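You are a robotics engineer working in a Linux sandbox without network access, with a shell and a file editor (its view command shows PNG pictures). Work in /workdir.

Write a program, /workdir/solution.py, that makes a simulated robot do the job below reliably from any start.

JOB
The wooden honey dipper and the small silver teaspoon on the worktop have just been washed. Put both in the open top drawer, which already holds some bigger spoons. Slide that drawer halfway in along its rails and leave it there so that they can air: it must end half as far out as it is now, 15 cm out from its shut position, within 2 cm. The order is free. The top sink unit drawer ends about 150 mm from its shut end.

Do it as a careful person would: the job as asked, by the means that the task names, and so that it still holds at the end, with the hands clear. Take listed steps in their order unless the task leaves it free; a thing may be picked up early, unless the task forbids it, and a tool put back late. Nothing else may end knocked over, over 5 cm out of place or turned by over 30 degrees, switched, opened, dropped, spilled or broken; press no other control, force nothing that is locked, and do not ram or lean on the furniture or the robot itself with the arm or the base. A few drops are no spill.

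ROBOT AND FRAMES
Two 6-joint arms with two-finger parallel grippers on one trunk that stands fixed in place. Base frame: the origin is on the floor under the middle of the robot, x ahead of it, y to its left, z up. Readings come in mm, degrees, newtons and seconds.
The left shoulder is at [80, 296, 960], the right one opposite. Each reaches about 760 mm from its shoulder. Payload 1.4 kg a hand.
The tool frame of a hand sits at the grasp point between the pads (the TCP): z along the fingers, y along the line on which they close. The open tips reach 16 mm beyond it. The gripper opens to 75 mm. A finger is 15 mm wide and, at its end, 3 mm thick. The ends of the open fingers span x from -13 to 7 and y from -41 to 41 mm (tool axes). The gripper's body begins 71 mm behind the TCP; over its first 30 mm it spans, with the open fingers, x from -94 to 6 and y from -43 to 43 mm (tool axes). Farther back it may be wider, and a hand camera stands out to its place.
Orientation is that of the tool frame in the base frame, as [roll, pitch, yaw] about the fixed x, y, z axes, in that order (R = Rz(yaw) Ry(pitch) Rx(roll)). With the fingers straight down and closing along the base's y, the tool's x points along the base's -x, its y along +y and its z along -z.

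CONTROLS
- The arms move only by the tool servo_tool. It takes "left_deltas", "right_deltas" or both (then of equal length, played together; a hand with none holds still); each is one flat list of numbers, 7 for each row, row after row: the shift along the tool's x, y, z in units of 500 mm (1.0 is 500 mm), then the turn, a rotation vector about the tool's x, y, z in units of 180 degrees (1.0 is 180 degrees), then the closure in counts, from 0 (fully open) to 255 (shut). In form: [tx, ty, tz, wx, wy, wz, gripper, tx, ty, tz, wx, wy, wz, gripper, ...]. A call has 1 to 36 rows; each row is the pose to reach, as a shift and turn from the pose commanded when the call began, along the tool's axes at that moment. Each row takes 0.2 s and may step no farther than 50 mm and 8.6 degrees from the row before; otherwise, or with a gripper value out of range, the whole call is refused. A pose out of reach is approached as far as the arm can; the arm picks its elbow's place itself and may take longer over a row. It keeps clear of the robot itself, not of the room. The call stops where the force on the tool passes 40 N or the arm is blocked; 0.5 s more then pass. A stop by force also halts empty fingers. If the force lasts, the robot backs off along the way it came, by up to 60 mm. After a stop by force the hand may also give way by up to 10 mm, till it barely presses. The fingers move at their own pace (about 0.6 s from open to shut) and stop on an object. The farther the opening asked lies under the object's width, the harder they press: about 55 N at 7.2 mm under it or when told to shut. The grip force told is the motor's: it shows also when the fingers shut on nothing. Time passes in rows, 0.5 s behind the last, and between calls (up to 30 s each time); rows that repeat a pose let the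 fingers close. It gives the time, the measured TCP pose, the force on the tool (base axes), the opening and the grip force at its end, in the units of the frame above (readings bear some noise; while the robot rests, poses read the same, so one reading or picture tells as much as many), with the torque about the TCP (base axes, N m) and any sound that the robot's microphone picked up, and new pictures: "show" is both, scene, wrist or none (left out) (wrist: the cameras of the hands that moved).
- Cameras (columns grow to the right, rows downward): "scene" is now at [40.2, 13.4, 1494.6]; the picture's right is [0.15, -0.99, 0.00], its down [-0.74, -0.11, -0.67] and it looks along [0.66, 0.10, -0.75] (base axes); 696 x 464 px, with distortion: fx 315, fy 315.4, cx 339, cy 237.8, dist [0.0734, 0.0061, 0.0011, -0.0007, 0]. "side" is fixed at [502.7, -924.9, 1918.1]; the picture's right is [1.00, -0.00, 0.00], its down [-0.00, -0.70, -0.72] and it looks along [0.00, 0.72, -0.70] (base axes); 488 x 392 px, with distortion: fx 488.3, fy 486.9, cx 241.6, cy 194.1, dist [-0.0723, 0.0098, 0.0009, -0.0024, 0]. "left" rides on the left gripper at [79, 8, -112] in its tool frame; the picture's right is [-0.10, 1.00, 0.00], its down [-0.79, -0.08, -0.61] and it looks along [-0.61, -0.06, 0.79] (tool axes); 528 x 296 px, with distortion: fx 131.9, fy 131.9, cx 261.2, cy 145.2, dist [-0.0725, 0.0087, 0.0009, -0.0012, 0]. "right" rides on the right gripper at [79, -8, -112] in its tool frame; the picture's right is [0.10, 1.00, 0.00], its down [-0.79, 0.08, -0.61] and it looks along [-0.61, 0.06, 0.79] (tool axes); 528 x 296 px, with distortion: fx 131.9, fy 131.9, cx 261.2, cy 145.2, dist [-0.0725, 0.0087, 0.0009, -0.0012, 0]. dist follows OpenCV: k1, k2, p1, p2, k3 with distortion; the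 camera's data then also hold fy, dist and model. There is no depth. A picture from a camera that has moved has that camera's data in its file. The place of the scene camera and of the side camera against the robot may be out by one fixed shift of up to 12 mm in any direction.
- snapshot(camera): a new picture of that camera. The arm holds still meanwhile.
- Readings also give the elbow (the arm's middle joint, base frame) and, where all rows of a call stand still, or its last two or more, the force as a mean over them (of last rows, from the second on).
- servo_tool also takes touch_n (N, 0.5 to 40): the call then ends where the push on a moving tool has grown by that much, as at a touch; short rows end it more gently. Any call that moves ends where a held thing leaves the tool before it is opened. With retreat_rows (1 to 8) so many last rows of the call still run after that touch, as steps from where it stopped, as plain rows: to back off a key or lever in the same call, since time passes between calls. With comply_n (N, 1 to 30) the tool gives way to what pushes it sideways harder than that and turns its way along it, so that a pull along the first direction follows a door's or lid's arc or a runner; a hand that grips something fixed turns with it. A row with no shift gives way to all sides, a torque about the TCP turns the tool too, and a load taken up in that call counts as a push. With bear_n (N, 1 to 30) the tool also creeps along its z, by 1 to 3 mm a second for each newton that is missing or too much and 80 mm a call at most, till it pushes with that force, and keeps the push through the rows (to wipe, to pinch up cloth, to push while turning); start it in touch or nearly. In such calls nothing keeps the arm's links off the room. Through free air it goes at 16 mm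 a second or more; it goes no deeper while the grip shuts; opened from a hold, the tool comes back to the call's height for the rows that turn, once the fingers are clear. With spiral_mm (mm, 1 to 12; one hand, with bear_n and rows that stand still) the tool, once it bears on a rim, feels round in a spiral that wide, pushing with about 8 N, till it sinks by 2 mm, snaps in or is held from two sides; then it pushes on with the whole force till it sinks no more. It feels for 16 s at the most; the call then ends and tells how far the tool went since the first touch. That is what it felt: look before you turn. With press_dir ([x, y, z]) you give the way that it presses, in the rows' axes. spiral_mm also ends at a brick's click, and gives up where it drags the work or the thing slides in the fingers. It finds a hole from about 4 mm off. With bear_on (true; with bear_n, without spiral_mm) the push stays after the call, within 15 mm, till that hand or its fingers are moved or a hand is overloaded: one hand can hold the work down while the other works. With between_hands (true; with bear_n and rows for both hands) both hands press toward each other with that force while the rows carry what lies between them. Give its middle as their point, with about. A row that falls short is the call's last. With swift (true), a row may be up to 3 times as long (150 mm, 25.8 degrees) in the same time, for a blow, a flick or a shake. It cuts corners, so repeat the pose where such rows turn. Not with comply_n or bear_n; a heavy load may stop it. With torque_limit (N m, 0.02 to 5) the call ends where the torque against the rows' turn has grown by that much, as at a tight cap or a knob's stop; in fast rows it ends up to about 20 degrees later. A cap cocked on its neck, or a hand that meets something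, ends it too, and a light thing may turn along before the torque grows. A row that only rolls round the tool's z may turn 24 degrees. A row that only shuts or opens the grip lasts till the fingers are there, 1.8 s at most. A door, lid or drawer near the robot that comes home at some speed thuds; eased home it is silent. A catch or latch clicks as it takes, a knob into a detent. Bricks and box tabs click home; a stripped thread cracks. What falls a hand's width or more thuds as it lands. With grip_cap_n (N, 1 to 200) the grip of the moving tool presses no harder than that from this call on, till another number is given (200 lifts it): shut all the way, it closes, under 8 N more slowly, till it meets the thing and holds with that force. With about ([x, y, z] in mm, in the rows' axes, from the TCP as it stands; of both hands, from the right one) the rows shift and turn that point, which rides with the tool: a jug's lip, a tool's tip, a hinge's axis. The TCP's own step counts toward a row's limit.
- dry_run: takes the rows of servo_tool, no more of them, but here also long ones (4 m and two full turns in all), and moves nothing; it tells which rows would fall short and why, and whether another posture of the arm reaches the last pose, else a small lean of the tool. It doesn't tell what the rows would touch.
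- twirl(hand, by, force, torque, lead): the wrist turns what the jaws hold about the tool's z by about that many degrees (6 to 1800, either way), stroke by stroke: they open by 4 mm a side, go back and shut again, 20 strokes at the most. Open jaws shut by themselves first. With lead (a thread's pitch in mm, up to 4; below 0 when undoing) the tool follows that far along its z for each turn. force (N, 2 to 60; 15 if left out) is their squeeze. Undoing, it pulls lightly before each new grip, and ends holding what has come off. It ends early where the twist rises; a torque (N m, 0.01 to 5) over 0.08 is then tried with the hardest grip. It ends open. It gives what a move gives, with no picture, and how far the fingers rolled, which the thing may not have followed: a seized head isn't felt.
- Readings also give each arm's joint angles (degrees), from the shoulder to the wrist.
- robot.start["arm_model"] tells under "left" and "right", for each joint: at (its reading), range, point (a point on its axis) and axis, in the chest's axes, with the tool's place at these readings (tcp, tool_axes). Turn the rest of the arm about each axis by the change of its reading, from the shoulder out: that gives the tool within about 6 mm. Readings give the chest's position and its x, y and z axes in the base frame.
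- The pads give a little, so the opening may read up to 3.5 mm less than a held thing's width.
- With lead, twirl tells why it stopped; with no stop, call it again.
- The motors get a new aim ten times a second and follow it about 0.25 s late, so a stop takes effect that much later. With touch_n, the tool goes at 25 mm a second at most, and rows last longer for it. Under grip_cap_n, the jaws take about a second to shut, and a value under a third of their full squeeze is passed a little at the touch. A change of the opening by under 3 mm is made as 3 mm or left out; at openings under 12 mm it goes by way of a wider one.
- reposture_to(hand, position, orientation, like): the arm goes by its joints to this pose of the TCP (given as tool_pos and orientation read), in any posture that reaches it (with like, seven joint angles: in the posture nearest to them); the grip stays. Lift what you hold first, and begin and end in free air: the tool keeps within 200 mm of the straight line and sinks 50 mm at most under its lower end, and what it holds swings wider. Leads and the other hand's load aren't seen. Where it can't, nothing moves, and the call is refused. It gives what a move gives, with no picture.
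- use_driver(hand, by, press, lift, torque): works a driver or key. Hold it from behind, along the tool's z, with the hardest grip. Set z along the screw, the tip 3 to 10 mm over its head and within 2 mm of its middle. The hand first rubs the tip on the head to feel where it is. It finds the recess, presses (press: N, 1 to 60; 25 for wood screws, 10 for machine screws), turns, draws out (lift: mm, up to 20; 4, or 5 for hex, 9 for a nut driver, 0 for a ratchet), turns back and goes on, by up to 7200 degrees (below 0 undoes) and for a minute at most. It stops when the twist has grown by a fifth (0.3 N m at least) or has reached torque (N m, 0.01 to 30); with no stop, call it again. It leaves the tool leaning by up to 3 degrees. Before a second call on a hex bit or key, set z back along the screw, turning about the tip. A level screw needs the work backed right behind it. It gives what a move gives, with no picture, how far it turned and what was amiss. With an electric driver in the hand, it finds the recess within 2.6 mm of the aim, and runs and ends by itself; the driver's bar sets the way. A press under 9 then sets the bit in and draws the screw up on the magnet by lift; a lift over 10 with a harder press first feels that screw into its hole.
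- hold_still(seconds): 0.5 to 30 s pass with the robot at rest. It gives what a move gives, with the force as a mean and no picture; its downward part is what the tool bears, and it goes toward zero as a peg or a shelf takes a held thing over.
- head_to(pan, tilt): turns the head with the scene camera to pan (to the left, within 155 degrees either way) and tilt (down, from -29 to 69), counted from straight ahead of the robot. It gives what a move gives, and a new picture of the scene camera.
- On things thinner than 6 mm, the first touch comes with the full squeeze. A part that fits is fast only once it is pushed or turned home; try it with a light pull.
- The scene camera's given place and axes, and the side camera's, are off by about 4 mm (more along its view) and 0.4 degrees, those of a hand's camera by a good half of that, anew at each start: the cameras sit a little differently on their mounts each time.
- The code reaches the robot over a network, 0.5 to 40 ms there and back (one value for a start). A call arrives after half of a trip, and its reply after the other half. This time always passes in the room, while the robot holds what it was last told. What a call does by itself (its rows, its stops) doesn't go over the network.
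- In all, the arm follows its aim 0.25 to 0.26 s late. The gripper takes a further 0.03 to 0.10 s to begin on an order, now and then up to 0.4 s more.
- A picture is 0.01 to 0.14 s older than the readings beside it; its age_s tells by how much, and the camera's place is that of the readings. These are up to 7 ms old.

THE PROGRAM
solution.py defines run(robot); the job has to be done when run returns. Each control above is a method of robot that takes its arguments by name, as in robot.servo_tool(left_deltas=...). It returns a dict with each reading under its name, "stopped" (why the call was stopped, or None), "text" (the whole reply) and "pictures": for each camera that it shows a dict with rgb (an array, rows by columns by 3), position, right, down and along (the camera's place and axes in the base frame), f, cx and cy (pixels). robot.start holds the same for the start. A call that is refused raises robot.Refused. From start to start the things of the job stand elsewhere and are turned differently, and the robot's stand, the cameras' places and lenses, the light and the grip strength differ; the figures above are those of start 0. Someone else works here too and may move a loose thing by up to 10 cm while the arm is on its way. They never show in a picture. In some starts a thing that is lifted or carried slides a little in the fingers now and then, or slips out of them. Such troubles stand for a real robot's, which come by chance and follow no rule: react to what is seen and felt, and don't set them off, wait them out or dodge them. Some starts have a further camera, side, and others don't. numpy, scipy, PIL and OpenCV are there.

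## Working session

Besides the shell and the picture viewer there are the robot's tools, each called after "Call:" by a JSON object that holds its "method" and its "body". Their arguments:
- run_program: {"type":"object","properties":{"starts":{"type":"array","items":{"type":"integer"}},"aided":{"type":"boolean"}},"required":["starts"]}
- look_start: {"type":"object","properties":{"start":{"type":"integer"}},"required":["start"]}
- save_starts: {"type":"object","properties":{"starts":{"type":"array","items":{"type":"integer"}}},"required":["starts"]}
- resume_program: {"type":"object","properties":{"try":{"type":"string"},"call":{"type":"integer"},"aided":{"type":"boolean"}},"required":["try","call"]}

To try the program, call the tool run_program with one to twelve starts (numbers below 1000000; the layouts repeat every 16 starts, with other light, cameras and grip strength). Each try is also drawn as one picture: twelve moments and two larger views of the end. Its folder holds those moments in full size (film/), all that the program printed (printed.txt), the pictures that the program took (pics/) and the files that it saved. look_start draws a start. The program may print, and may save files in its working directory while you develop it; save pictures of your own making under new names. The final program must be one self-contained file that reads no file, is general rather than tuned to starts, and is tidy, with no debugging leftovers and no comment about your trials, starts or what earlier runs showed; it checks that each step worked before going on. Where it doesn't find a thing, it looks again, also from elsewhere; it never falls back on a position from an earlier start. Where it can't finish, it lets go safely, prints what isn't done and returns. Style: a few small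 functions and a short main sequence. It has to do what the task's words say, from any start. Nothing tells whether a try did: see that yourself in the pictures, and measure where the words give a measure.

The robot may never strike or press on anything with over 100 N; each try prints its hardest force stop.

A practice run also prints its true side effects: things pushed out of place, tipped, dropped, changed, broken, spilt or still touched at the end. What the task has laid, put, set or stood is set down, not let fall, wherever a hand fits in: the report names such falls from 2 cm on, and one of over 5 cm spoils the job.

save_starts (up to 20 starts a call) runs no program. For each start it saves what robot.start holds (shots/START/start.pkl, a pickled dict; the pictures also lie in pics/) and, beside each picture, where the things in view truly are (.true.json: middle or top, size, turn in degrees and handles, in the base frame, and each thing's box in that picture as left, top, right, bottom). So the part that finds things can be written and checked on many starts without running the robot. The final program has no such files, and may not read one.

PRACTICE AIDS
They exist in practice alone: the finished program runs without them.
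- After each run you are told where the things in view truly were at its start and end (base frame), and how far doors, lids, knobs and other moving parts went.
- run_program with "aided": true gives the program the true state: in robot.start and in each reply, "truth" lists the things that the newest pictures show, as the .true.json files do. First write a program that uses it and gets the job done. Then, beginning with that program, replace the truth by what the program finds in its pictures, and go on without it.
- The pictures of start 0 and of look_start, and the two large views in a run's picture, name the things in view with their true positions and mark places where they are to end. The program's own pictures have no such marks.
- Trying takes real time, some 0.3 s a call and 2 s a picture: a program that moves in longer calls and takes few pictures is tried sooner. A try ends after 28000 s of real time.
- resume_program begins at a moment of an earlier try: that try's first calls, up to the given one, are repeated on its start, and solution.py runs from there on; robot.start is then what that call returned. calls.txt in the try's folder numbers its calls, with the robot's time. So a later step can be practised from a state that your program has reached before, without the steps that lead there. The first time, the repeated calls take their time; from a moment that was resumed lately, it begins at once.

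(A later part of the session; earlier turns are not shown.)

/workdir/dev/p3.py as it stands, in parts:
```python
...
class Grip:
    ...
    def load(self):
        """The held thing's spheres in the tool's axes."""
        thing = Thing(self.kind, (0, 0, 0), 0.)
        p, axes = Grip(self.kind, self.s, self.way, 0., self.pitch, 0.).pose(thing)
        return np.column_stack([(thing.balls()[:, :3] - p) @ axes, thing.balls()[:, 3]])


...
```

Call:
{"method": "run_program", "body": {"starts": [112,113,114,115,117,118,119,121,122,124,126,127]}}

```text
start 112: the program ran to its end; ended at 136 s after 64 calls; force stops 0; side effects: none; picture: runs/019_start112/film.png
truly, at the start (base frame, mm): honey dipper middle [616.0, 77.0, 922.0], turned 139.0 degrees; top sink unit drawer inside top [756.0, -62.0, 768.0], turned -45.0 degrees; teaspoon middle [511.0, 252.0, 917.0], turned 95.0 degrees; top sink unit drawer middle [709.0, -109.0, 787.0], slid to 300.0 (shut 0.0, open 475.0); spoon middle [537.0, 0.0, 776.0], turned 48.0 degrees; spoon middle [587.0, -35.0, 776.0], turned 43.0 degrees
truly, at the end (base frame, mm): honey dipper middle [745.0, 16.0, 779.0], turned -179.0 degrees; teaspoon middle [649.0, 62.0, 775.0], turned -135.0 degrees; top sink unit drawer middle [815.0, -3.0, 787.0], slid to 150.5 (shut 0.0, open 475.0); tap spout middle [566.0, 778.0, 1182.0], turned to 0.0 degrees (shut 0.0, open 60.0); washing-up liquid middle [839.0, 542.0, 1019.0], turned -45.0 degrees; cap of the washing-up liquid middle [839.0, 542.0, 1126.0], turned -45.0 degrees; tap lever middle [663.0, 791.0, 982.0], turned to 0.0 degrees (shut 0.0, open 40.0); spray bottle trigger middle [870.0, 455.0, 1135.0], turned to -0.0 degrees (shut 0.0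, open 20.0); spray bottle middle [896.0, 430.0, 1045.0], turned -45.0 degrees
truly, parts that move: top sink unit drawer slides from 0 (shut) to 475 (open) mm: 300 at the start, 150.5 to 300 on the way, 150.5 at the end; second sink unit drawer slides from 0 (shut) to 475 (open) mm: 0 at the start, 0 to 0 on the way, 0 at the end; spray bottle trigger turns from 0 (shut) to 20 (open) degrees: -0 at the start, -0 to -0 on the way, -0 at the end; tap spout turns from 0 (shut) to 60 (open) degrees: 0 at the start, 0 to 0 on the way, 0 at the end; tap lever turns from 0 (shut) to 40 (open) degrees: 0 at the start, 0 to 0 on the way, 0 at the end
The drawer stands 151 mm out.
honey dipper: done
teaspoon: done
drawer: done

start 113: the program ran to its end; ended at 144 s after 64 calls; force stops 0; side effects: none; picture: runs/019_start113/film.png
truly, at the start (base frame, mm): honey dipper middle [641.0, 187.0, 922.0], turned 115.0 degrees; top sink unit drawer inside top [756.0, -62.0, 768.0], turned -45.0 degrees; teaspoon middle [598.0, 334.0, 917.0], turned 139.0 degrees; top sink unit drawer middle [709.0, -109.0, 787.0], slid to 300.0 (shut 0.0, open 475.0); spoon middle [537.0, 0.0, 776.0], turned 48.0 degrees; spoon middle [587.0, -35.0, 776.0], turned 43.0 degrees
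truly, at the end (base frame, mm): honey dipper middle [735.0, -18.0, 778.0], turned 91.0 degrees; teaspoon middle [689.0, -27.0, 775.0], turned 86.0 degrees; top sink unit drawer middle [814.0, -5.0, 787.0], slid to 152.4 (shut 0.0, open 475.0); tap spout middle [566.0, 778.0, 1182.0], turned to 0.0 degrees (shut 0.0, open 60.0); tap lever middle [663.0, 791.0, 982.0], turned to 0.0 degrees (shut 0.0, open 40.0); washing-up liquid middle [837.0, 602.0, 1019.0], turned -45.0 degrees; cap of the washing-up liquid middle [837.0, 602.0, 1126.0], turned -45.0 degrees; spray bottle trigger middle [868.0, 515.0, 1135.0], turned to -0.0 degrees (shut 0.0, open 20.0); spray bottle middle [894.0, 489.0, 1045.0], turned -45.0 degrees
truly, parts that move: top sink unit drawer slides from 0 (shut) to 475 (open) mm: 300 at the start, 152.4 to 300 on the way, 152.4 at the end; spray bottle trigger turns from 0 (shut) to 20 (open) degrees: -0 at the start, -0 to -0 on the way, -0 at the end; second sink unit drawer slides from 0 (shut) to 475 (open) mm: 0 at the start, 0 to 0 on the way, 0 at the end; tap lever turns from 0 (shut) to 40 (open) degrees: 0 at the start, 0 to 0 on the way, 0 at the end; tap spout turns from 0 (shut) to 60 (open) degrees: 0 at the start, 0 to 0 on the way, 0 at the end
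The drawer stands 152 mm out.
honey dipper: done
teaspoon: done
drawer: done

start 114: the program ran to its end; ended at 133 s after 63 calls; force stops 0; side effects: none; picture: runs/019_start114/film.png
truly, at the start (base frame, mm): honey dipper middle [662.0, 105.0, 922.0], turned 123.0 degrees; top sink unit drawer inside top [756.0, -62.0, 768.0], turned -45.0 degrees; teaspoon middle [626.0, 262.0, 917.0], turned -23.0 degrees; top sink unit drawer middle [709.0, -109.0, 787.0], slid to 300.0 (shut 0.0, open 475.0); spoon middle [537.0, 0.0, 776.0], turned 48.0 degrees; spoon middle [587.0, -35.0, 776.0], turned 43.0 degrees
truly, at the end (base frame, mm): honey dipper middle [708.0, -18.0, 779.0], turned 94.0 degrees; teaspoon middle [758.0, -35.0, 775.0], turned -87.0 degrees; top sink unit drawer middle [814.0, -4.0, 787.0], slid to 151.2 (shut 0.0, open 475.0); tap spout middle [566.0, 778.0, 1182.0], turned to 0.0 degrees (shut 0.0, open 60.0); tap lever middle [663.0, 791.0, 982.0], turned to 0.0 degrees (shut 0.0, open 40.0); washing-up liquid middle [837.0, 603.0, 1019.0], turned -45.0 degrees; cap of the washing-up liquid middle [837.0, 603.0, 1126.0], turned -45.0 degrees; spray bottle trigger middle [868.0, 516.0, 1135.0], turned to -0.0 degrees (shut 0.0, open 20.0); spray bottle middle [893.0, 490.0, 1045.0], turned -45.0 degrees
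truly, parts that move: top sink unit drawer slides from 0 (shut) to 475 (open) mm: 300 at the start, 151.2 to 300 on the way, 151.2 at the end; second sink unit drawer slides from 0 (shut) to 475 (open) mm: 0 at the start, 0 to 0 on the way, 0 at the end; spray bottle trigger turns from 0 (shut) to 20 (open) degrees: -0 at the start, -0 to -0 on the way, -0 at the end; tap spout turns from 0 (shut) to 60 (open) degrees: 0 at the start, 0 to 0 on the way, 0 at the end; tap lever turns from 0 (shut) to 40 (open) degrees: 0 at the start, 0 to 0 on the way, 0 at the end
The drawer stands 151 mm out.
honey dipper: done
teaspoon: done
drawer: done

start 115: the program ran to its end; ended at 128 s after 64 calls; force stops 0; side effects: none; picture: runs/019_start115/film.png
truly, at the start (base frame, mm): honey dipper middle [576.0, 225.0, 922.0], turned -20.0 degrees; top sink unit drawer inside top [686.0, 9.0, 768.0], turned -45.0 degrees; teaspoon middle [460.0, 305.0, 917.0], turned 28.0 degrees; top sink unit drawer middle [639.0, -38.0, 787.0], slid to 300.0 (shut 0.0, open 475.0); spoon middle [467.0, 71.0, 776.0], turned 48.0 degrees; spoon middle [516.0, 35.0, 776.0], turned 43.0 degrees; bar spoon middle [721.0, -99.0, 771.0], turned 44.0 degrees
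truly, at the end (base frame, mm): honey dipper middle [683.0, 80.0, 779.0], turned -18.0 degrees; top sink unit drawer inside top [790.0, 113.0, 768.0], turned -45.0 degrees; teaspoon middle [649.0, 36.0, 775.0], turned -16.0 degrees; top sink unit drawer middle [743.0, 66.0, 787.0], slid to 152.0 (shut 0.0, open 475.0); tap spout middle [495.0, 849.0, 1182.0], turned to 0.0 degrees (shut 0.0, open 60.0); plug middle [412.0, 1034.0, 926.0], turned -45.0 degrees; tap lever middle [592.0, 862.0, 982.0], turned to 0.0 degrees (shut 0.0, open 40.0); measuring jug middle [161.0, 1109.0, 982.0], turned -15.0 degrees
truly, parts that move: top sink unit drawer slides from 0 (shut) to 475 (open) mm: 300 at the start, 152 to 300 on the way, 152 at the end; second sink unit drawer slides from 0 (shut) to 475 (open) mm: 0 at the start, 0 to 0 on the way, 0 at the end; third sink unit drawer slides from 0 (shut) to 475 (open) mm: 0 at the start, 0 to 0 on the way, 0 at the end; tap spout turns from 0 (shut) to 60 (open) degrees: 0 at the start, 0 to 0 on the way, 0 at the end; tap lever turns from 0 (shut) to 40 (open) degrees: 0 at the start, 0 to 0 on the way, 0 at the end
The drawer stands 151 mm out.
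honey dipper: done
teaspoon: done
drawer: done

start 117: the program ran to its end; ended at 167 s after 82 calls; force stops 0; side effects: none; picture: runs/019_start117/film.png
truly, at the start (base frame, mm): honey dipper middle [576.0, 185.0, 922.0], turned -155.0 degrees; top sink unit drawer inside top [756.0, -62.0, 768.0], turned -45.0 degrees; teaspoon middle [677.0, 319.0, 917.0], turned -174.0 degrees; top sink unit drawer middle [709.0, -109.0, 787.0], slid to 300.0 (shut 0.0, open 475.0); spoon middle [537.0, 0.0, 776.0], turned 48.0 degrees; spoon middle [587.0, -35.0, 776.0], turned 43.0 degrees
truly, at the end (base frame, mm): honey dipper middle [699.0, -32.0, 779.0], turned 87.0 degrees; teaspoon middle [760.0, -34.0, 775.0], turned 86.0 degrees; top sink unit drawer middle [814.0, -4.0, 787.0], slid to 151.4 (shut 0.0, open 475.0); tap spout middle [566.0, 778.0, 1182.0], turned to 0.0 degrees (shut 0.0, open 60.0); tap lever middle [663.0, 791.0, 982.0], turned to 0.0 degrees (shut 0.0, open 40.0)
truly, parts that move: top sink unit drawer slides from 0 (shut) to 475 (open) mm: 300 at the start, 151.4 to 300 on the way, 151.4 at the end; second sink unit drawer slides from 0 (shut) to 475 (open) mm: 0 at the start, 0 to 0 on the way, 0 at the end; spray bottle trigger turns from 0 (shut) to 20 (open) degrees: -0 at the start, -0 to -0 on the way, -0 at the end; tap lever turns from 0 (shut) to 40 (open) degrees: 0 at the start, 0 to 0 on the way, 0 at the end; tap spout turns from 0 (shut) to 60 (open) degrees: 0 at the start, 0 to 0 on the way, 0 at the end
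The drawer stands 151 mm out.
honey dipper: done
teaspoon: done
drawer: done

start 118: the program ran to its end; ended at 179 s after 88 calls; force stops 0; side effects: none; picture: runs/019_start118/film.png
truly, at the start (base frame, mm): honey dipper middle [618.0, 130.0, 922.0], turned 20.0 degrees; top sink unit drawer inside top [756.0, -62.0, 768.0], turned -45.0 degrees; teaspoon middle [576.0, 325.0, 917.0], turned -94.0 degrees; top sink unit drawer middle [709.0, -109.0, 787.0], slid to 300.0 (shut 0.0, open 475.0); spoon middle [537.0, 0.0, 776.0], turned 48.0 degrees; spoon middle [587.0, -35.0, 776.0], turned 43.0 degrees
truly, at the end (base frame, mm): honey dipper middle [732.0, -9.0, 779.0], turned -4.0 degrees; top sink unit drawer inside top [862.0, 44.0, 768.0], turned -45.0 degrees; teaspoon middle [744.0, 29.0, 775.0], turned 179.0 degrees; top sink unit drawer middle [815.0, -3.0, 787.0], slid to 150.5 (shut 0.0, open 475.0); tap spout middle [566.0, 778.0, 1182.0], turned to 0.0 degrees (shut 0.0, open 60.0); tap lever middle [663.0, 791.0, 982.0], turned to 0.0 degrees (shut 0.0, open 40.0); washing-up liquid middle [842.0, 598.0, 1019.0], turned -45.0 degrees; cap of the washing-up liquid middle [842.0, 598.0, 1126.0], turned -45.0 degrees; spray bottle trigger middle [873.0, 510.0, 1135.0], turned to -0.0 degrees (shut 0.0, open 20.0); spray bottle middle [899.0, 484.0, 1045.0], turned -45.0 degrees
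truly, parts that move: top sink unit drawer slides from 0 (shut) to 475 (open) mm: 300 at the start, 150.5 to 300 on the way, 150.5 at the end; spray bottle trigger turns from 0 (shut) to 20 (open) degrees: -0 at the start, -0 to -0 on the way, -0 at the end; second sink unit drawer slides from 0 (shut) to 475 (open) mm: 0 at the start, 0 to 0 on the way, 0 at the end; tap spout turns from 0 (shut) to 60 (open) degrees: 0 at the start, 0 to 0 on the way, 0 at the end; tap lever turns from 0 (shut) to 40 (open) degrees: 0 at the start, 0 to 0 on the way, 0 at the end
The drawer stands 151 mm out.
honey dipper: done
teaspoon: done
drawer: done

start 119: the program ran to its end; ended at 132 s after 62 calls; force stops 0; side effects: none; picture: runs/019_start119/film.png
truly, at the start (base frame, mm): honey dipper middle [701.0, 132.0, 922.0], turned -142.0 degrees; top sink unit drawer inside top [756.0, -62.0, 768.0], turned -45.0 degrees; teaspoon middle [559.0, 237.0, 917.0], turned -32.0 degrees; top sink unit drawer middle [709.0, -109.0, 787.0], slid to 300.0 (shut 0.0, open 475.0); spoon middle [537.0, 0.0, 776.0], turned 48.0 degrees; spoon middle [587.0, -35.0, 776.0], turned 43.0 degrees
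truly, at the end (base frame, mm): honey dipper middle [755.0, 23.0, 779.0], turned 173.0 degrees; top sink unit drawer inside top [862.0, 44.0, 768.0], turned -45.0 degrees; teaspoon middle [726.0, -33.0, 775.0], turned -12.0 degrees; top sink unit drawer middle [815.0, -3.0, 787.0], slid to 149.8 (shut 0.0, open 475.0); tap spout middle [566.0, 778.0, 1182.0], turned to 0.0 degrees (shut 0.0, open 60.0); tap lever middle [663.0, 791.0, 982.0], turned to 0.0 degrees (shut 0.0, open 40.0); washing-up liquid middle [895.0, 544.0, 1019.0], turned -45.0 degrees; cap of the washing-up liquid middle [895.0, 544.0, 1126.0], turned -45.0 degrees
truly, parts that move: top sink unit drawer slides from 0 (shut) to 475 (open) mm: 300 at the start, 149.8 to 300 on the way, 149.8 at the end; second sink unit drawer slides from 0 (shut) to 475 (open) mm: 0 at the start, 0 to 0 on the way, 0 at the end; tap spout turns from 0 (shut) to 60 (open) degrees: 0 at the start, 0 to 0 on the way, 0 at the end; tap lever turns from 0 (shut) to 40 (open) degrees: 0 at the start, 0 to 0 on the way, 0 at the end
The drawer stands 150 mm out.
honey dipper: done
teaspoon: done
drawer: done

start 121: the program ran to its end; ended at 158 s after 68 calls; force stops 0; side effects: none; picture: runs/019_start121/film.png
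truly, at the start (base frame, mm): honey dipper middle [703.0, 204.0, 922.0], turned -139.0 degrees; top sink unit drawer inside top [756.0, -62.0, 768.0], turned -45.0 degrees; teaspoon middle [501.0, 243.0, 917.0], turned 139.0 degrees; top sink unit drawer middle [709.0, -109.0, 787.0], slid to 300.0 (shut 0.0, open 475.0); spoon middle [537.0, 0.0, 776.0], turned 48.0 degrees; spoon middle [587.0, -35.0, 776.0], turned 43.0 degrees
truly, at the end (base frame, mm): honey dipper middle [709.0, -17.0, 779.0], turned 92.0 degrees; teaspoon middle [752.0, -3.0, 775.0], turned 91.0 degrees; top sink unit drawer middle [814.0, -4.0, 787.0], slid to 152.0 (shut 0.0, open 475.0); tap spout middle [566.0, 778.0, 1182.0], turned to 0.0 degrees (shut 0.0, open 60.0); tap lever middle [663.0, 791.0, 982.0], turned to 0.0 degrees (shut 0.0, open 40.0)
truly, parts that move: top sink unit drawer slides from 0 (shut) to 475 (open) mm: 300 at the start, 152 to 300 on the way, 152 at the end; spray bottle trigger turns from 0 (shut) to 20 (open) degrees: -0 at the start, -0 to -0 on the way, -0 at the end; second sink unit drawer slides from 0 (shut) to 475 (open) mm: 0 at the start, 0 to 0 on the way, 0 at the end; tap spout turns from 0 (shut) to 60 (open) degrees: 0 at the start, 0 to 0 on the way, 0 at the end; tap lever turns from 0 (shut) to 40 (open) degrees: 0 at the start, 0 to 0 on the way, 0 at the end
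The drawer stands 151 mm out.
honey dipper: done
teaspoon: done
drawer: done

start 122: the program ran to its end; ended at 121 s after 64 calls; force stops 0; side effects: none; picture: runs/019_start122/film.png
truly, at the start (base frame, mm): honey dipper middle [633.0, 243.0, 922.0], turned -144.0 degrees; top sink unit drawer inside top [686.0, 9.0, 768.0], turned -45.0 degrees; teaspoon middle [539.0, 273.0, 917.0], turned 40.0 degrees; top sink unit drawer middle [639.0, -38.0, 787.0], slid to 300.0 (shut 0.0, open 475.0); spoon middle [467.0, 71.0, 776.0], turned 48.0 degrees; spoon middle [516.0, 35.0, 776.0], turned 43.0 degrees; bar spoon middle [721.0, -99.0, 771.0], turned 44.0 degrees
truly, at the end (base frame, mm): honey dipper middle [682.0, 22.0, 779.0], turned 167.0 degrees; top sink unit drawer inside top [790.0, 113.0, 768.0], turned -45.0 degrees; teaspoon middle [669.0, 69.0, 775.0], turned -4.0 degrees; top sink unit drawer middle [743.0, 66.0, 787.0], slid to 152.9 (shut 0.0, open 475.0); washing-up liquid middle [768.0, 612.0, 1019.0], turned -45.0 degrees; cap of the washing-up liquid middle [768.0, 612.0, 1126.0], turned -45.0 degrees; tap spout middle [495.0, 849.0, 1182.0], turned to 0.0 degrees (shut 0.0, open 60.0); spray bottle trigger middle [798.0, 525.0, 1135.0], turned to -0.0 degrees (shut 0.0, open 20.0); tap lever middle [592.0, 862.0, 982.0], turned to 0.0 degrees (shut 0.0, open 40.0); spray bottle middle [824.0, 500.0, 1045.0], turned -45.0 degrees
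truly, parts that move: top sink unit drawer slides from 0 (shut) to 475 (open) mm: 300 at the start, 152.9 to 300 on the way, 152.9 at the end; spray bottle trigger turns from 0 (shut) to 20 (open) degrees: -0 at the start, -0 to -0 on the way, -0 at the end; second sink unit drawer slides from 0 (shut) to 475 (open) mm: 0 at the start, 0 to 0 on the way, 0 at the end; tap spout turns from 0 (shut) to 60 (open) degrees: 0 at the start, 0 to 0 on the way, 0 at the end; tap lever turns from 0 (shut) to 40 (open) degrees: 0 at the start, 0 to 0 on the way, 0 at the end
The drawer stands 152 mm out.
honey dipper: done
teaspoon: done
drawer: done

start 124: the program ran to its end; ended at 126 s after 62 calls; force stops 0; side effects: none; picture: runs/019_start124/film.png
truly, at the start (base frame, mm): honey dipper middle [545.0, 250.0, 922.0], turned -147.0 degrees; top sink unit drawer inside top [686.0, 9.0, 768.0], turned -45.0 degrees; teaspoon middle [607.0, 342.0, 917.0], turned 143.0 degrees; top sink unit drawer middle [639.0, -38.0, 787.0], slid to 300.0 (shut 0.0, open 475.0); spoon middle [467.0, 71.0, 776.0], turned 48.0 degrees; spoon middle [516.0, 35.0, 776.0], turned 43.0 degrees; bar spoon middle [721.0, -99.0, 771.0], turned 44.0 degrees
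truly, at the end (base frame, mm): honey dipper middle [681.0, 77.0, 779.0], turned -179.0 degrees; top sink unit drawer inside top [792.0, 115.0, 768.0], turned -45.0 degrees; teaspoon middle [660.0, -3.0, 775.0], turned 150.0 degrees; top sink unit drawer middle [745.0, 68.0, 787.0], slid to 149.7 (shut 0.0, open 475.0); washing-up liquid middle [764.0, 608.0, 1019.0], turned -45.0 degrees; tap spout middle [495.0, 849.0, 1182.0], turned to 0.0 degrees (shut 0.0, open 60.0); spray bottle trigger middle [794.0, 521.0, 1135.0], turned to -0.0 degrees (shut 0.0, open 20.0); tap lever middle [592.0, 862.0, 982.0], turned to 0.0 degrees (shut 0.0, open 40.0); spray bottle middle [820.0, 495.0, 1045.0], turned -45.0 degrees
truly, parts that move: top sink unit drawer slides from 0 (shut) to 475 (open) mm: 300 at the start, 149.7 to 300 on the way, 149.7 at the end; spray bottle trigger turns from 0 (shut) to 20 (open) degrees: -0 at the start, -0 to -0 on the way, -0 at the end; second sink unit drawer slides from 0 (shut) to 475 (open) mm: 0 at the start, 0 to 0 on the way, 0 at the end; tap spout turns from 0 (shut) to 60 (open) degrees: 0 at the start, 0 to 0 on the way, 0 at the end; tap lever turns from 0 (shut) to 40 (open) degrees: 0 at the start, 0 to 0 on the way, 0 at the end
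The drawer stands 151 mm out.
honey dipper: done
teaspoon: done
drawer: done

start 126: the program ran to its end; ended at 128 s after 62 calls; force stops 0; side effects: none; picture: runs/019_start126/film.png
truly, at the start (base frame, mm): honey dipper middle [554.0, 230.0, 922.0], turned -17.0 degrees; top sink unit drawer inside top [686.0, 9.0, 768.0], turned -45.0 degrees; teaspoon middle [558.0, 414.0, 917.0], turned 136.0 degrees; top sink unit drawer middle [639.0, -38.0, 787.0], slid to 300.0 (shut 0.0, open 475.0); spoon middle [467.0, 71.0, 776.0], turned 48.0 degrees; spoon middle [516.0, 35.0, 776.0], turned 43.0 degrees; bar spoon middle [721.0, -99.0, 771.0], turned 44.0 degrees
truly, at the end (base frame, mm): honey dipper middle [666.0, 43.0, 779.0], turned -1.0 degrees; top sink unit drawer inside top [791.0, 114.0, 768.0], turned -45.0 degrees; teaspoon middle [674.0, 88.0, 775.0], turned 180.0 degrees; top sink unit drawer middle [744.0, 67.0, 787.0], slid to 151.5 (shut 0.0, open 475.0); washing-up liquid middle [757.0, 683.0, 1019.0], turned -45.0 degrees; spray bottle middle [814.0, 570.0, 1045.0], turned -45.0 degrees; spoon middle [572.0, 176.0, 776.0], turned 48.0 degrees
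truly, parts that move: top sink unit drawer slides from 0 (shut) to 475 (open) mm: 300 at the start, 151.5 to 300 on the way, 151.5 at the end; second sink unit drawer slides from 0 (shut) to 475 (open) mm: 0 at the start, 0 to 0 on the way, 0 at the end; spray bottle trigger turns from 0 (shut) to 20 (open) degrees: -0 at the start, -0 to -0 on the way, -0 at the end; third sink unit drawer slides from 0 (shut) to 475 (open) mm: 0 at the start, 0 to 0 on the way, 0 at the end; tap lever turns from 0 (shut) to 40 (open) degrees: 0 at the start, 0 to 0 on the way, 0 at the end
The drawer stands 151 mm out.
honey dipper: done
teaspoon: done
drawer: done

start 127: the program ran to its end; ended at 136 s after 66 calls; force stops 0; side effects: none; picture: runs/019_start127/film.png
truly, at the start (base frame, mm): honey dipper middle [548.0, 226.0, 922.0], turned -97.0 degrees; top sink unit drawer inside top [686.0, 9.0, 768.0], turned -45.0 degrees; teaspoon middle [604.0, 379.0, 917.0], turned 88.0 degrees; top sink unit drawer middle [639.0, -38.0, 787.0], slid to 300.0 (shut 0.0, open 475.0); spoon middle [467.0, 71.0, 776.0], turned 48.0 degrees; spoon middle [516.0, 35.0, 776.0], turned 43.0 degrees; bar spoon middle [721.0, -99.0, 771.0], turned 44.0 degrees
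truly, at the end (base frame, mm): honey dipper middle [638.0, 62.0, 777.0], turned -109.0 degrees; teaspoon middle [695.0, 3.0, 776.0], turned -83.0 degrees; top sink unit drawer middle [744.0, 68.0, 787.0], slid to 150.3 (shut 0.0, open 475.0); tap spout middle [495.0, 849.0, 1182.0], turned to 0.0 degrees (shut 0.0, open 60.0); washing-up liquid middle [772.0, 668.0, 1019.0], turned -45.0 degrees; spray bottle trigger middle [803.0, 580.0, 1135.0], turned to -0.0 degrees (shut 0.0, open 20.0); tap lever middle [592.0, 862.0, 982.0], turned to 0.0 degrees (shut 0.0, open 40.0); spray bottle middle [829.0, 554.0, 1045.0], turned -45.0 degrees; spoon middle [573.0, 177.0, 776.0], turned 48.0 degrees
truly, parts that move: top sink unit drawer slides from 0 (shut) to 475 (open) mm: 300 at the start, 150.3 to 300 on the way, 150.3 at the end; second sink unit drawer slides from 0 (shut) to 475 (open) mm: 0 at the start, 0 to 0 on the way, 0 at the end; spray bottle trigger turns from 0 (shut) to 20 (open) degrees: -0 at the start, -0 to -0 on the way, -0 at the end; tap spout turns from 0 (shut) to 60 (open) degrees: 0 at the start, 0 to 0 on the way, 0 at the end; tap lever turns from 0 (shut) to 40 (open) degrees: 0 at the start, 0 to 0 on the way, 0 at the end
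The drawer stands 151 mm out.
honey dipper: done
teaspoon: done
drawer: done
```

```bash
cd /workdir && python3 dev/sum.py '019_*' | grep -E "!!|RAKE|SHORT|TRACE|^0" | cut -c1-260
```

```text
019_start112: hW1.06 tW1.09
019_start113: hW1.04 tW0.86
019_start114: hW1.10 tW0.67
019_start115: hW1.14 tW1.01
019_start117: hW1.16 tW0.82
  [33] tea (-381,547,231) c23 s-5 k0 p40 r0 fit0.29 tW0.76 >(-384,550,230) z-3/-13 w5.0 !![45] (row 7 the held thing left the tool tW0.98
019_start118: hW1.02 tW0.49
  [38] tea (-399,451,310) c25 s-5 k-18 p-25 r5 tW0.80 >(-398,453,310) z-3/-12 w5.7 w5.7 lay c22 (-168,210,270) !![51] (row 5 the held thing left the tool tW0.73
019_start119: hW0.96 tW0.98
019_start121: hW1.00 tW0.96
019_start122: hW1.15 tW1.05
019_start124: hW1.23 tW0.86 fit0.46
019_start126: hW1.24 tW0.89
019_start127: hW1.09 tW1.00
```

```bash
cd /workdir && python3 dev/sum.py '019_start11[78]' '019_start121' | cut -c1-260; cp runs/019_start118/pics/006_scene.png /tmp/a.png; python3 - <<'EOF'
import cv2
a=cv2.imread('/workdir/runs/019_start118/pics/006_scene.png')
cv2.imwrite('/workdir/view/s118.png',cv2.resize(a[120:330,160:460],None,fx=3,fy=3,interpolation=cv2.INTER_CUBIC))
EOF
```

```text
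019_start117: hW1.16 tW0.82
  [11] hon (-301,357,251) c18 s10 k0 p35 r0 hW1.18 >(-302,356,251) z-3/-11 w6.4 w6.4 lay c16 (-60,130,135) w6.4 z4/-4 w6.4 hD1.20
  [30] tea (-325,523,231) c23 s-5 k0 p45 r0 fit0.35 tW0.79 >(-381,547,231)
  [33] tea (-381,547,231) c23 s-5 k0 p40 r0 fit0.29 tW0.76 >(-384,550,230) z-3/-13 w5.0 !![45] (row 7 the held thing left the tool tW0.98
  [49] tea (-376,545,231) c23 s-5 k0 p40 r0 tW0.83 >(-379,539,229) z-4/-12 w5.3 w5.3 lay c20 (-24,170,135) w5.0 z3/-4 w5.0 tD0.74 hW0.02 tW0.32
  push 101 144 149 149
019_start118: hW1.02 tW0.49
  [11] hon (-231,353,64) c9 s10 k-9 p40 r-5 hW0.78 >(-230,420,247)
  [13] hon (-230,420,247) c11 s10 k-9 p45 r0 hW0.95 >(-231,420,71)
  [15] hon (-231,420,71) c13 s-5 k-9 p45 r-5 hW1.03 >(-228,426,70) z-2/-12 w6.8 w6.8 lay c8 (-60,170,45) w6.8 z3/-4 w6.8 hD0.92 tW0.66
  [38] tea (-399,451,310) c25 s-5 k-18 p-25 r5 tW0.80 >(-398,453,310) z-3/-12 w5.7 w5.7 lay c22 (-168,210,270) !![51] (row 5 the held thing left the tool tW0.73
  [55] tea (-359,469,289) c20 s8 k-18 p35 r-5 fit0.0 tW0.87 >(-355,462,289) z-1/-12 w4.6 w4.6 lay c14 (-72,210,225) w4.6 z1/-4 w4.6 tD0.52 hW0.00 tW0.31
  push 92 145 150 149
019_start121: hW1.00 tW0.96
  [11] hon (-226,460,266) c33 s10 k-27 p50 r0 hW1.11 >(-234,384,268)
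  [13] hon (-234,384,268) c21 s10 k-9 p50 r-5 hW0.61 >(-235,369,264)
  [15] hon (-235,369,264) c20 s10 k-18 p40 r-5 hW1.09 >(-236,378,266) z1/-13 w6.6 w6.6 lay c16 (-60,150,135) w6.6 z3/-3 w6.6 hD1.17
  [33] tea (-396,344,185) c22 s-5 k0 p30 r0 tW0.79 >(-398,343,183) z-1/-13 w5.7 w5.4 lay c20 (-48,190,135) w5.4 z1/-4 w5.4 tD0.71 hW0.00 tW0.45
  push 96 144 149 149
```

View /workdir/view/s118.png

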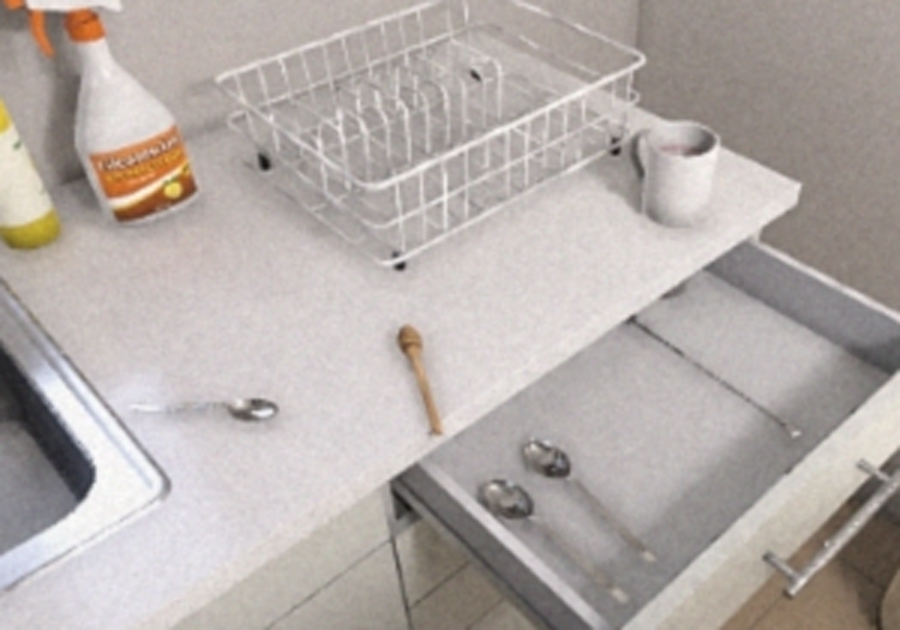

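```bash
cd /workdir && cat > /tmp/sl.py <<'EOF'
import pickle,glob,numpy as np,sys
for d in sorted(glob.glob('/workdir/runs/0*')):
    try: L=pickle.load(open(d+'/log.pkl','rb'))
    except Exception as e: continue
    if not L or len(L[0])!=3: continue
    for i,(k,kw,r) in enumerate(L):
        if r.get('stopped') and 'left the tool' in r['stopped']:
            j=max(j for j in range(i) if 'grip_cap_n' in L[j][1])
            p0=np.array(L[j][2]['left_tool_pos']); p=np.array(r['left_tool_pos'])
            print(d.split('/')[-1],'dt %.1f'%(r['t']-L[j][2]['t']),'calls',i-j,'moved',np.round(p-p0), 'w',L[j][2]['left_gripper_width'])
EOF
python3 /tmp/sl.py
```

```text
008_start0 dt 2.1 calls 1 moved [-13.   1.  36.] w 5.7
008_start1 dt 4.4 calls 2 moved [  4. -97.  86.] w 22.7
008_start2 dt 11.6 calls 6 moved [ -40. -380. -141.] w 5.2
010_start27 dt 1.7 calls 1 moved [ -8. -15.  46.] w 6.6
014_start38 dt 4.9 calls 2 moved [  60. -170.   50.] w 2.2
014_start55 dt 2.2 calls 1 moved [-14.  10.  42.] w 5.9
014_start57 dt 2.2 calls 1 moved [-22.  -4.  40.] w 6.2
015_start55 dt 2.3 calls 1 moved [-14.   3.  47.] w 5.6
018_start101 dt 1.8 calls 1 moved [-20.  -2.  36.] w 4.6
019_start117 dt 2.3 calls 1 moved [-19.  -2.  39.] w 5.0
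019_start118 dt 4.2 calls 2 moved [ 34. -98.  52.] w 5.7
```

```bash
cd /workdir && python3 dev/sum.py '014_start38' '008_start1' '008_start2' | cut -c1-300
```

```text
014_start38: hW1.00 tW0.68
  [11] hon (-231,353,64) c26 s-5 k-9 p40 r0 hW1.06 >(-229,357,65) z4/-10 w6.4 w6.4 lay c22 (-72,150,315) w6.4 z8/-6 w6.4 hD1.04
  [28] tea (-400,452,310) c24 s-5 k-18 p40 r-5 fit0.0 tW0.88 >(-402,452,310) z4/-11 w2.2 w2.2 lay c19 (-72,150,135) !![41] (row 9 the held thing left the tool tW0.86
  [45] tea (-232,422,285) c31 s8 k-27 p50 r-10 fit0.45 tW0.80 >(-231,419,285) z5/-9 w4.9 w4.9 lay c18 (-72,130,135) w4.8 z3/-3 w4.8 tD0.74 hW0.00 tW0.36
  push 96 146 148 148Traceback (most recent call last):
  File "/workdir/dev/sum.py", line 12, in <module>
    if k!='lower' and low: out+=f' z{low[3]:.0f}/{low[4]:.0f}'; low=None
                                                  ~~~^^^
IndexError: list index out of range
```

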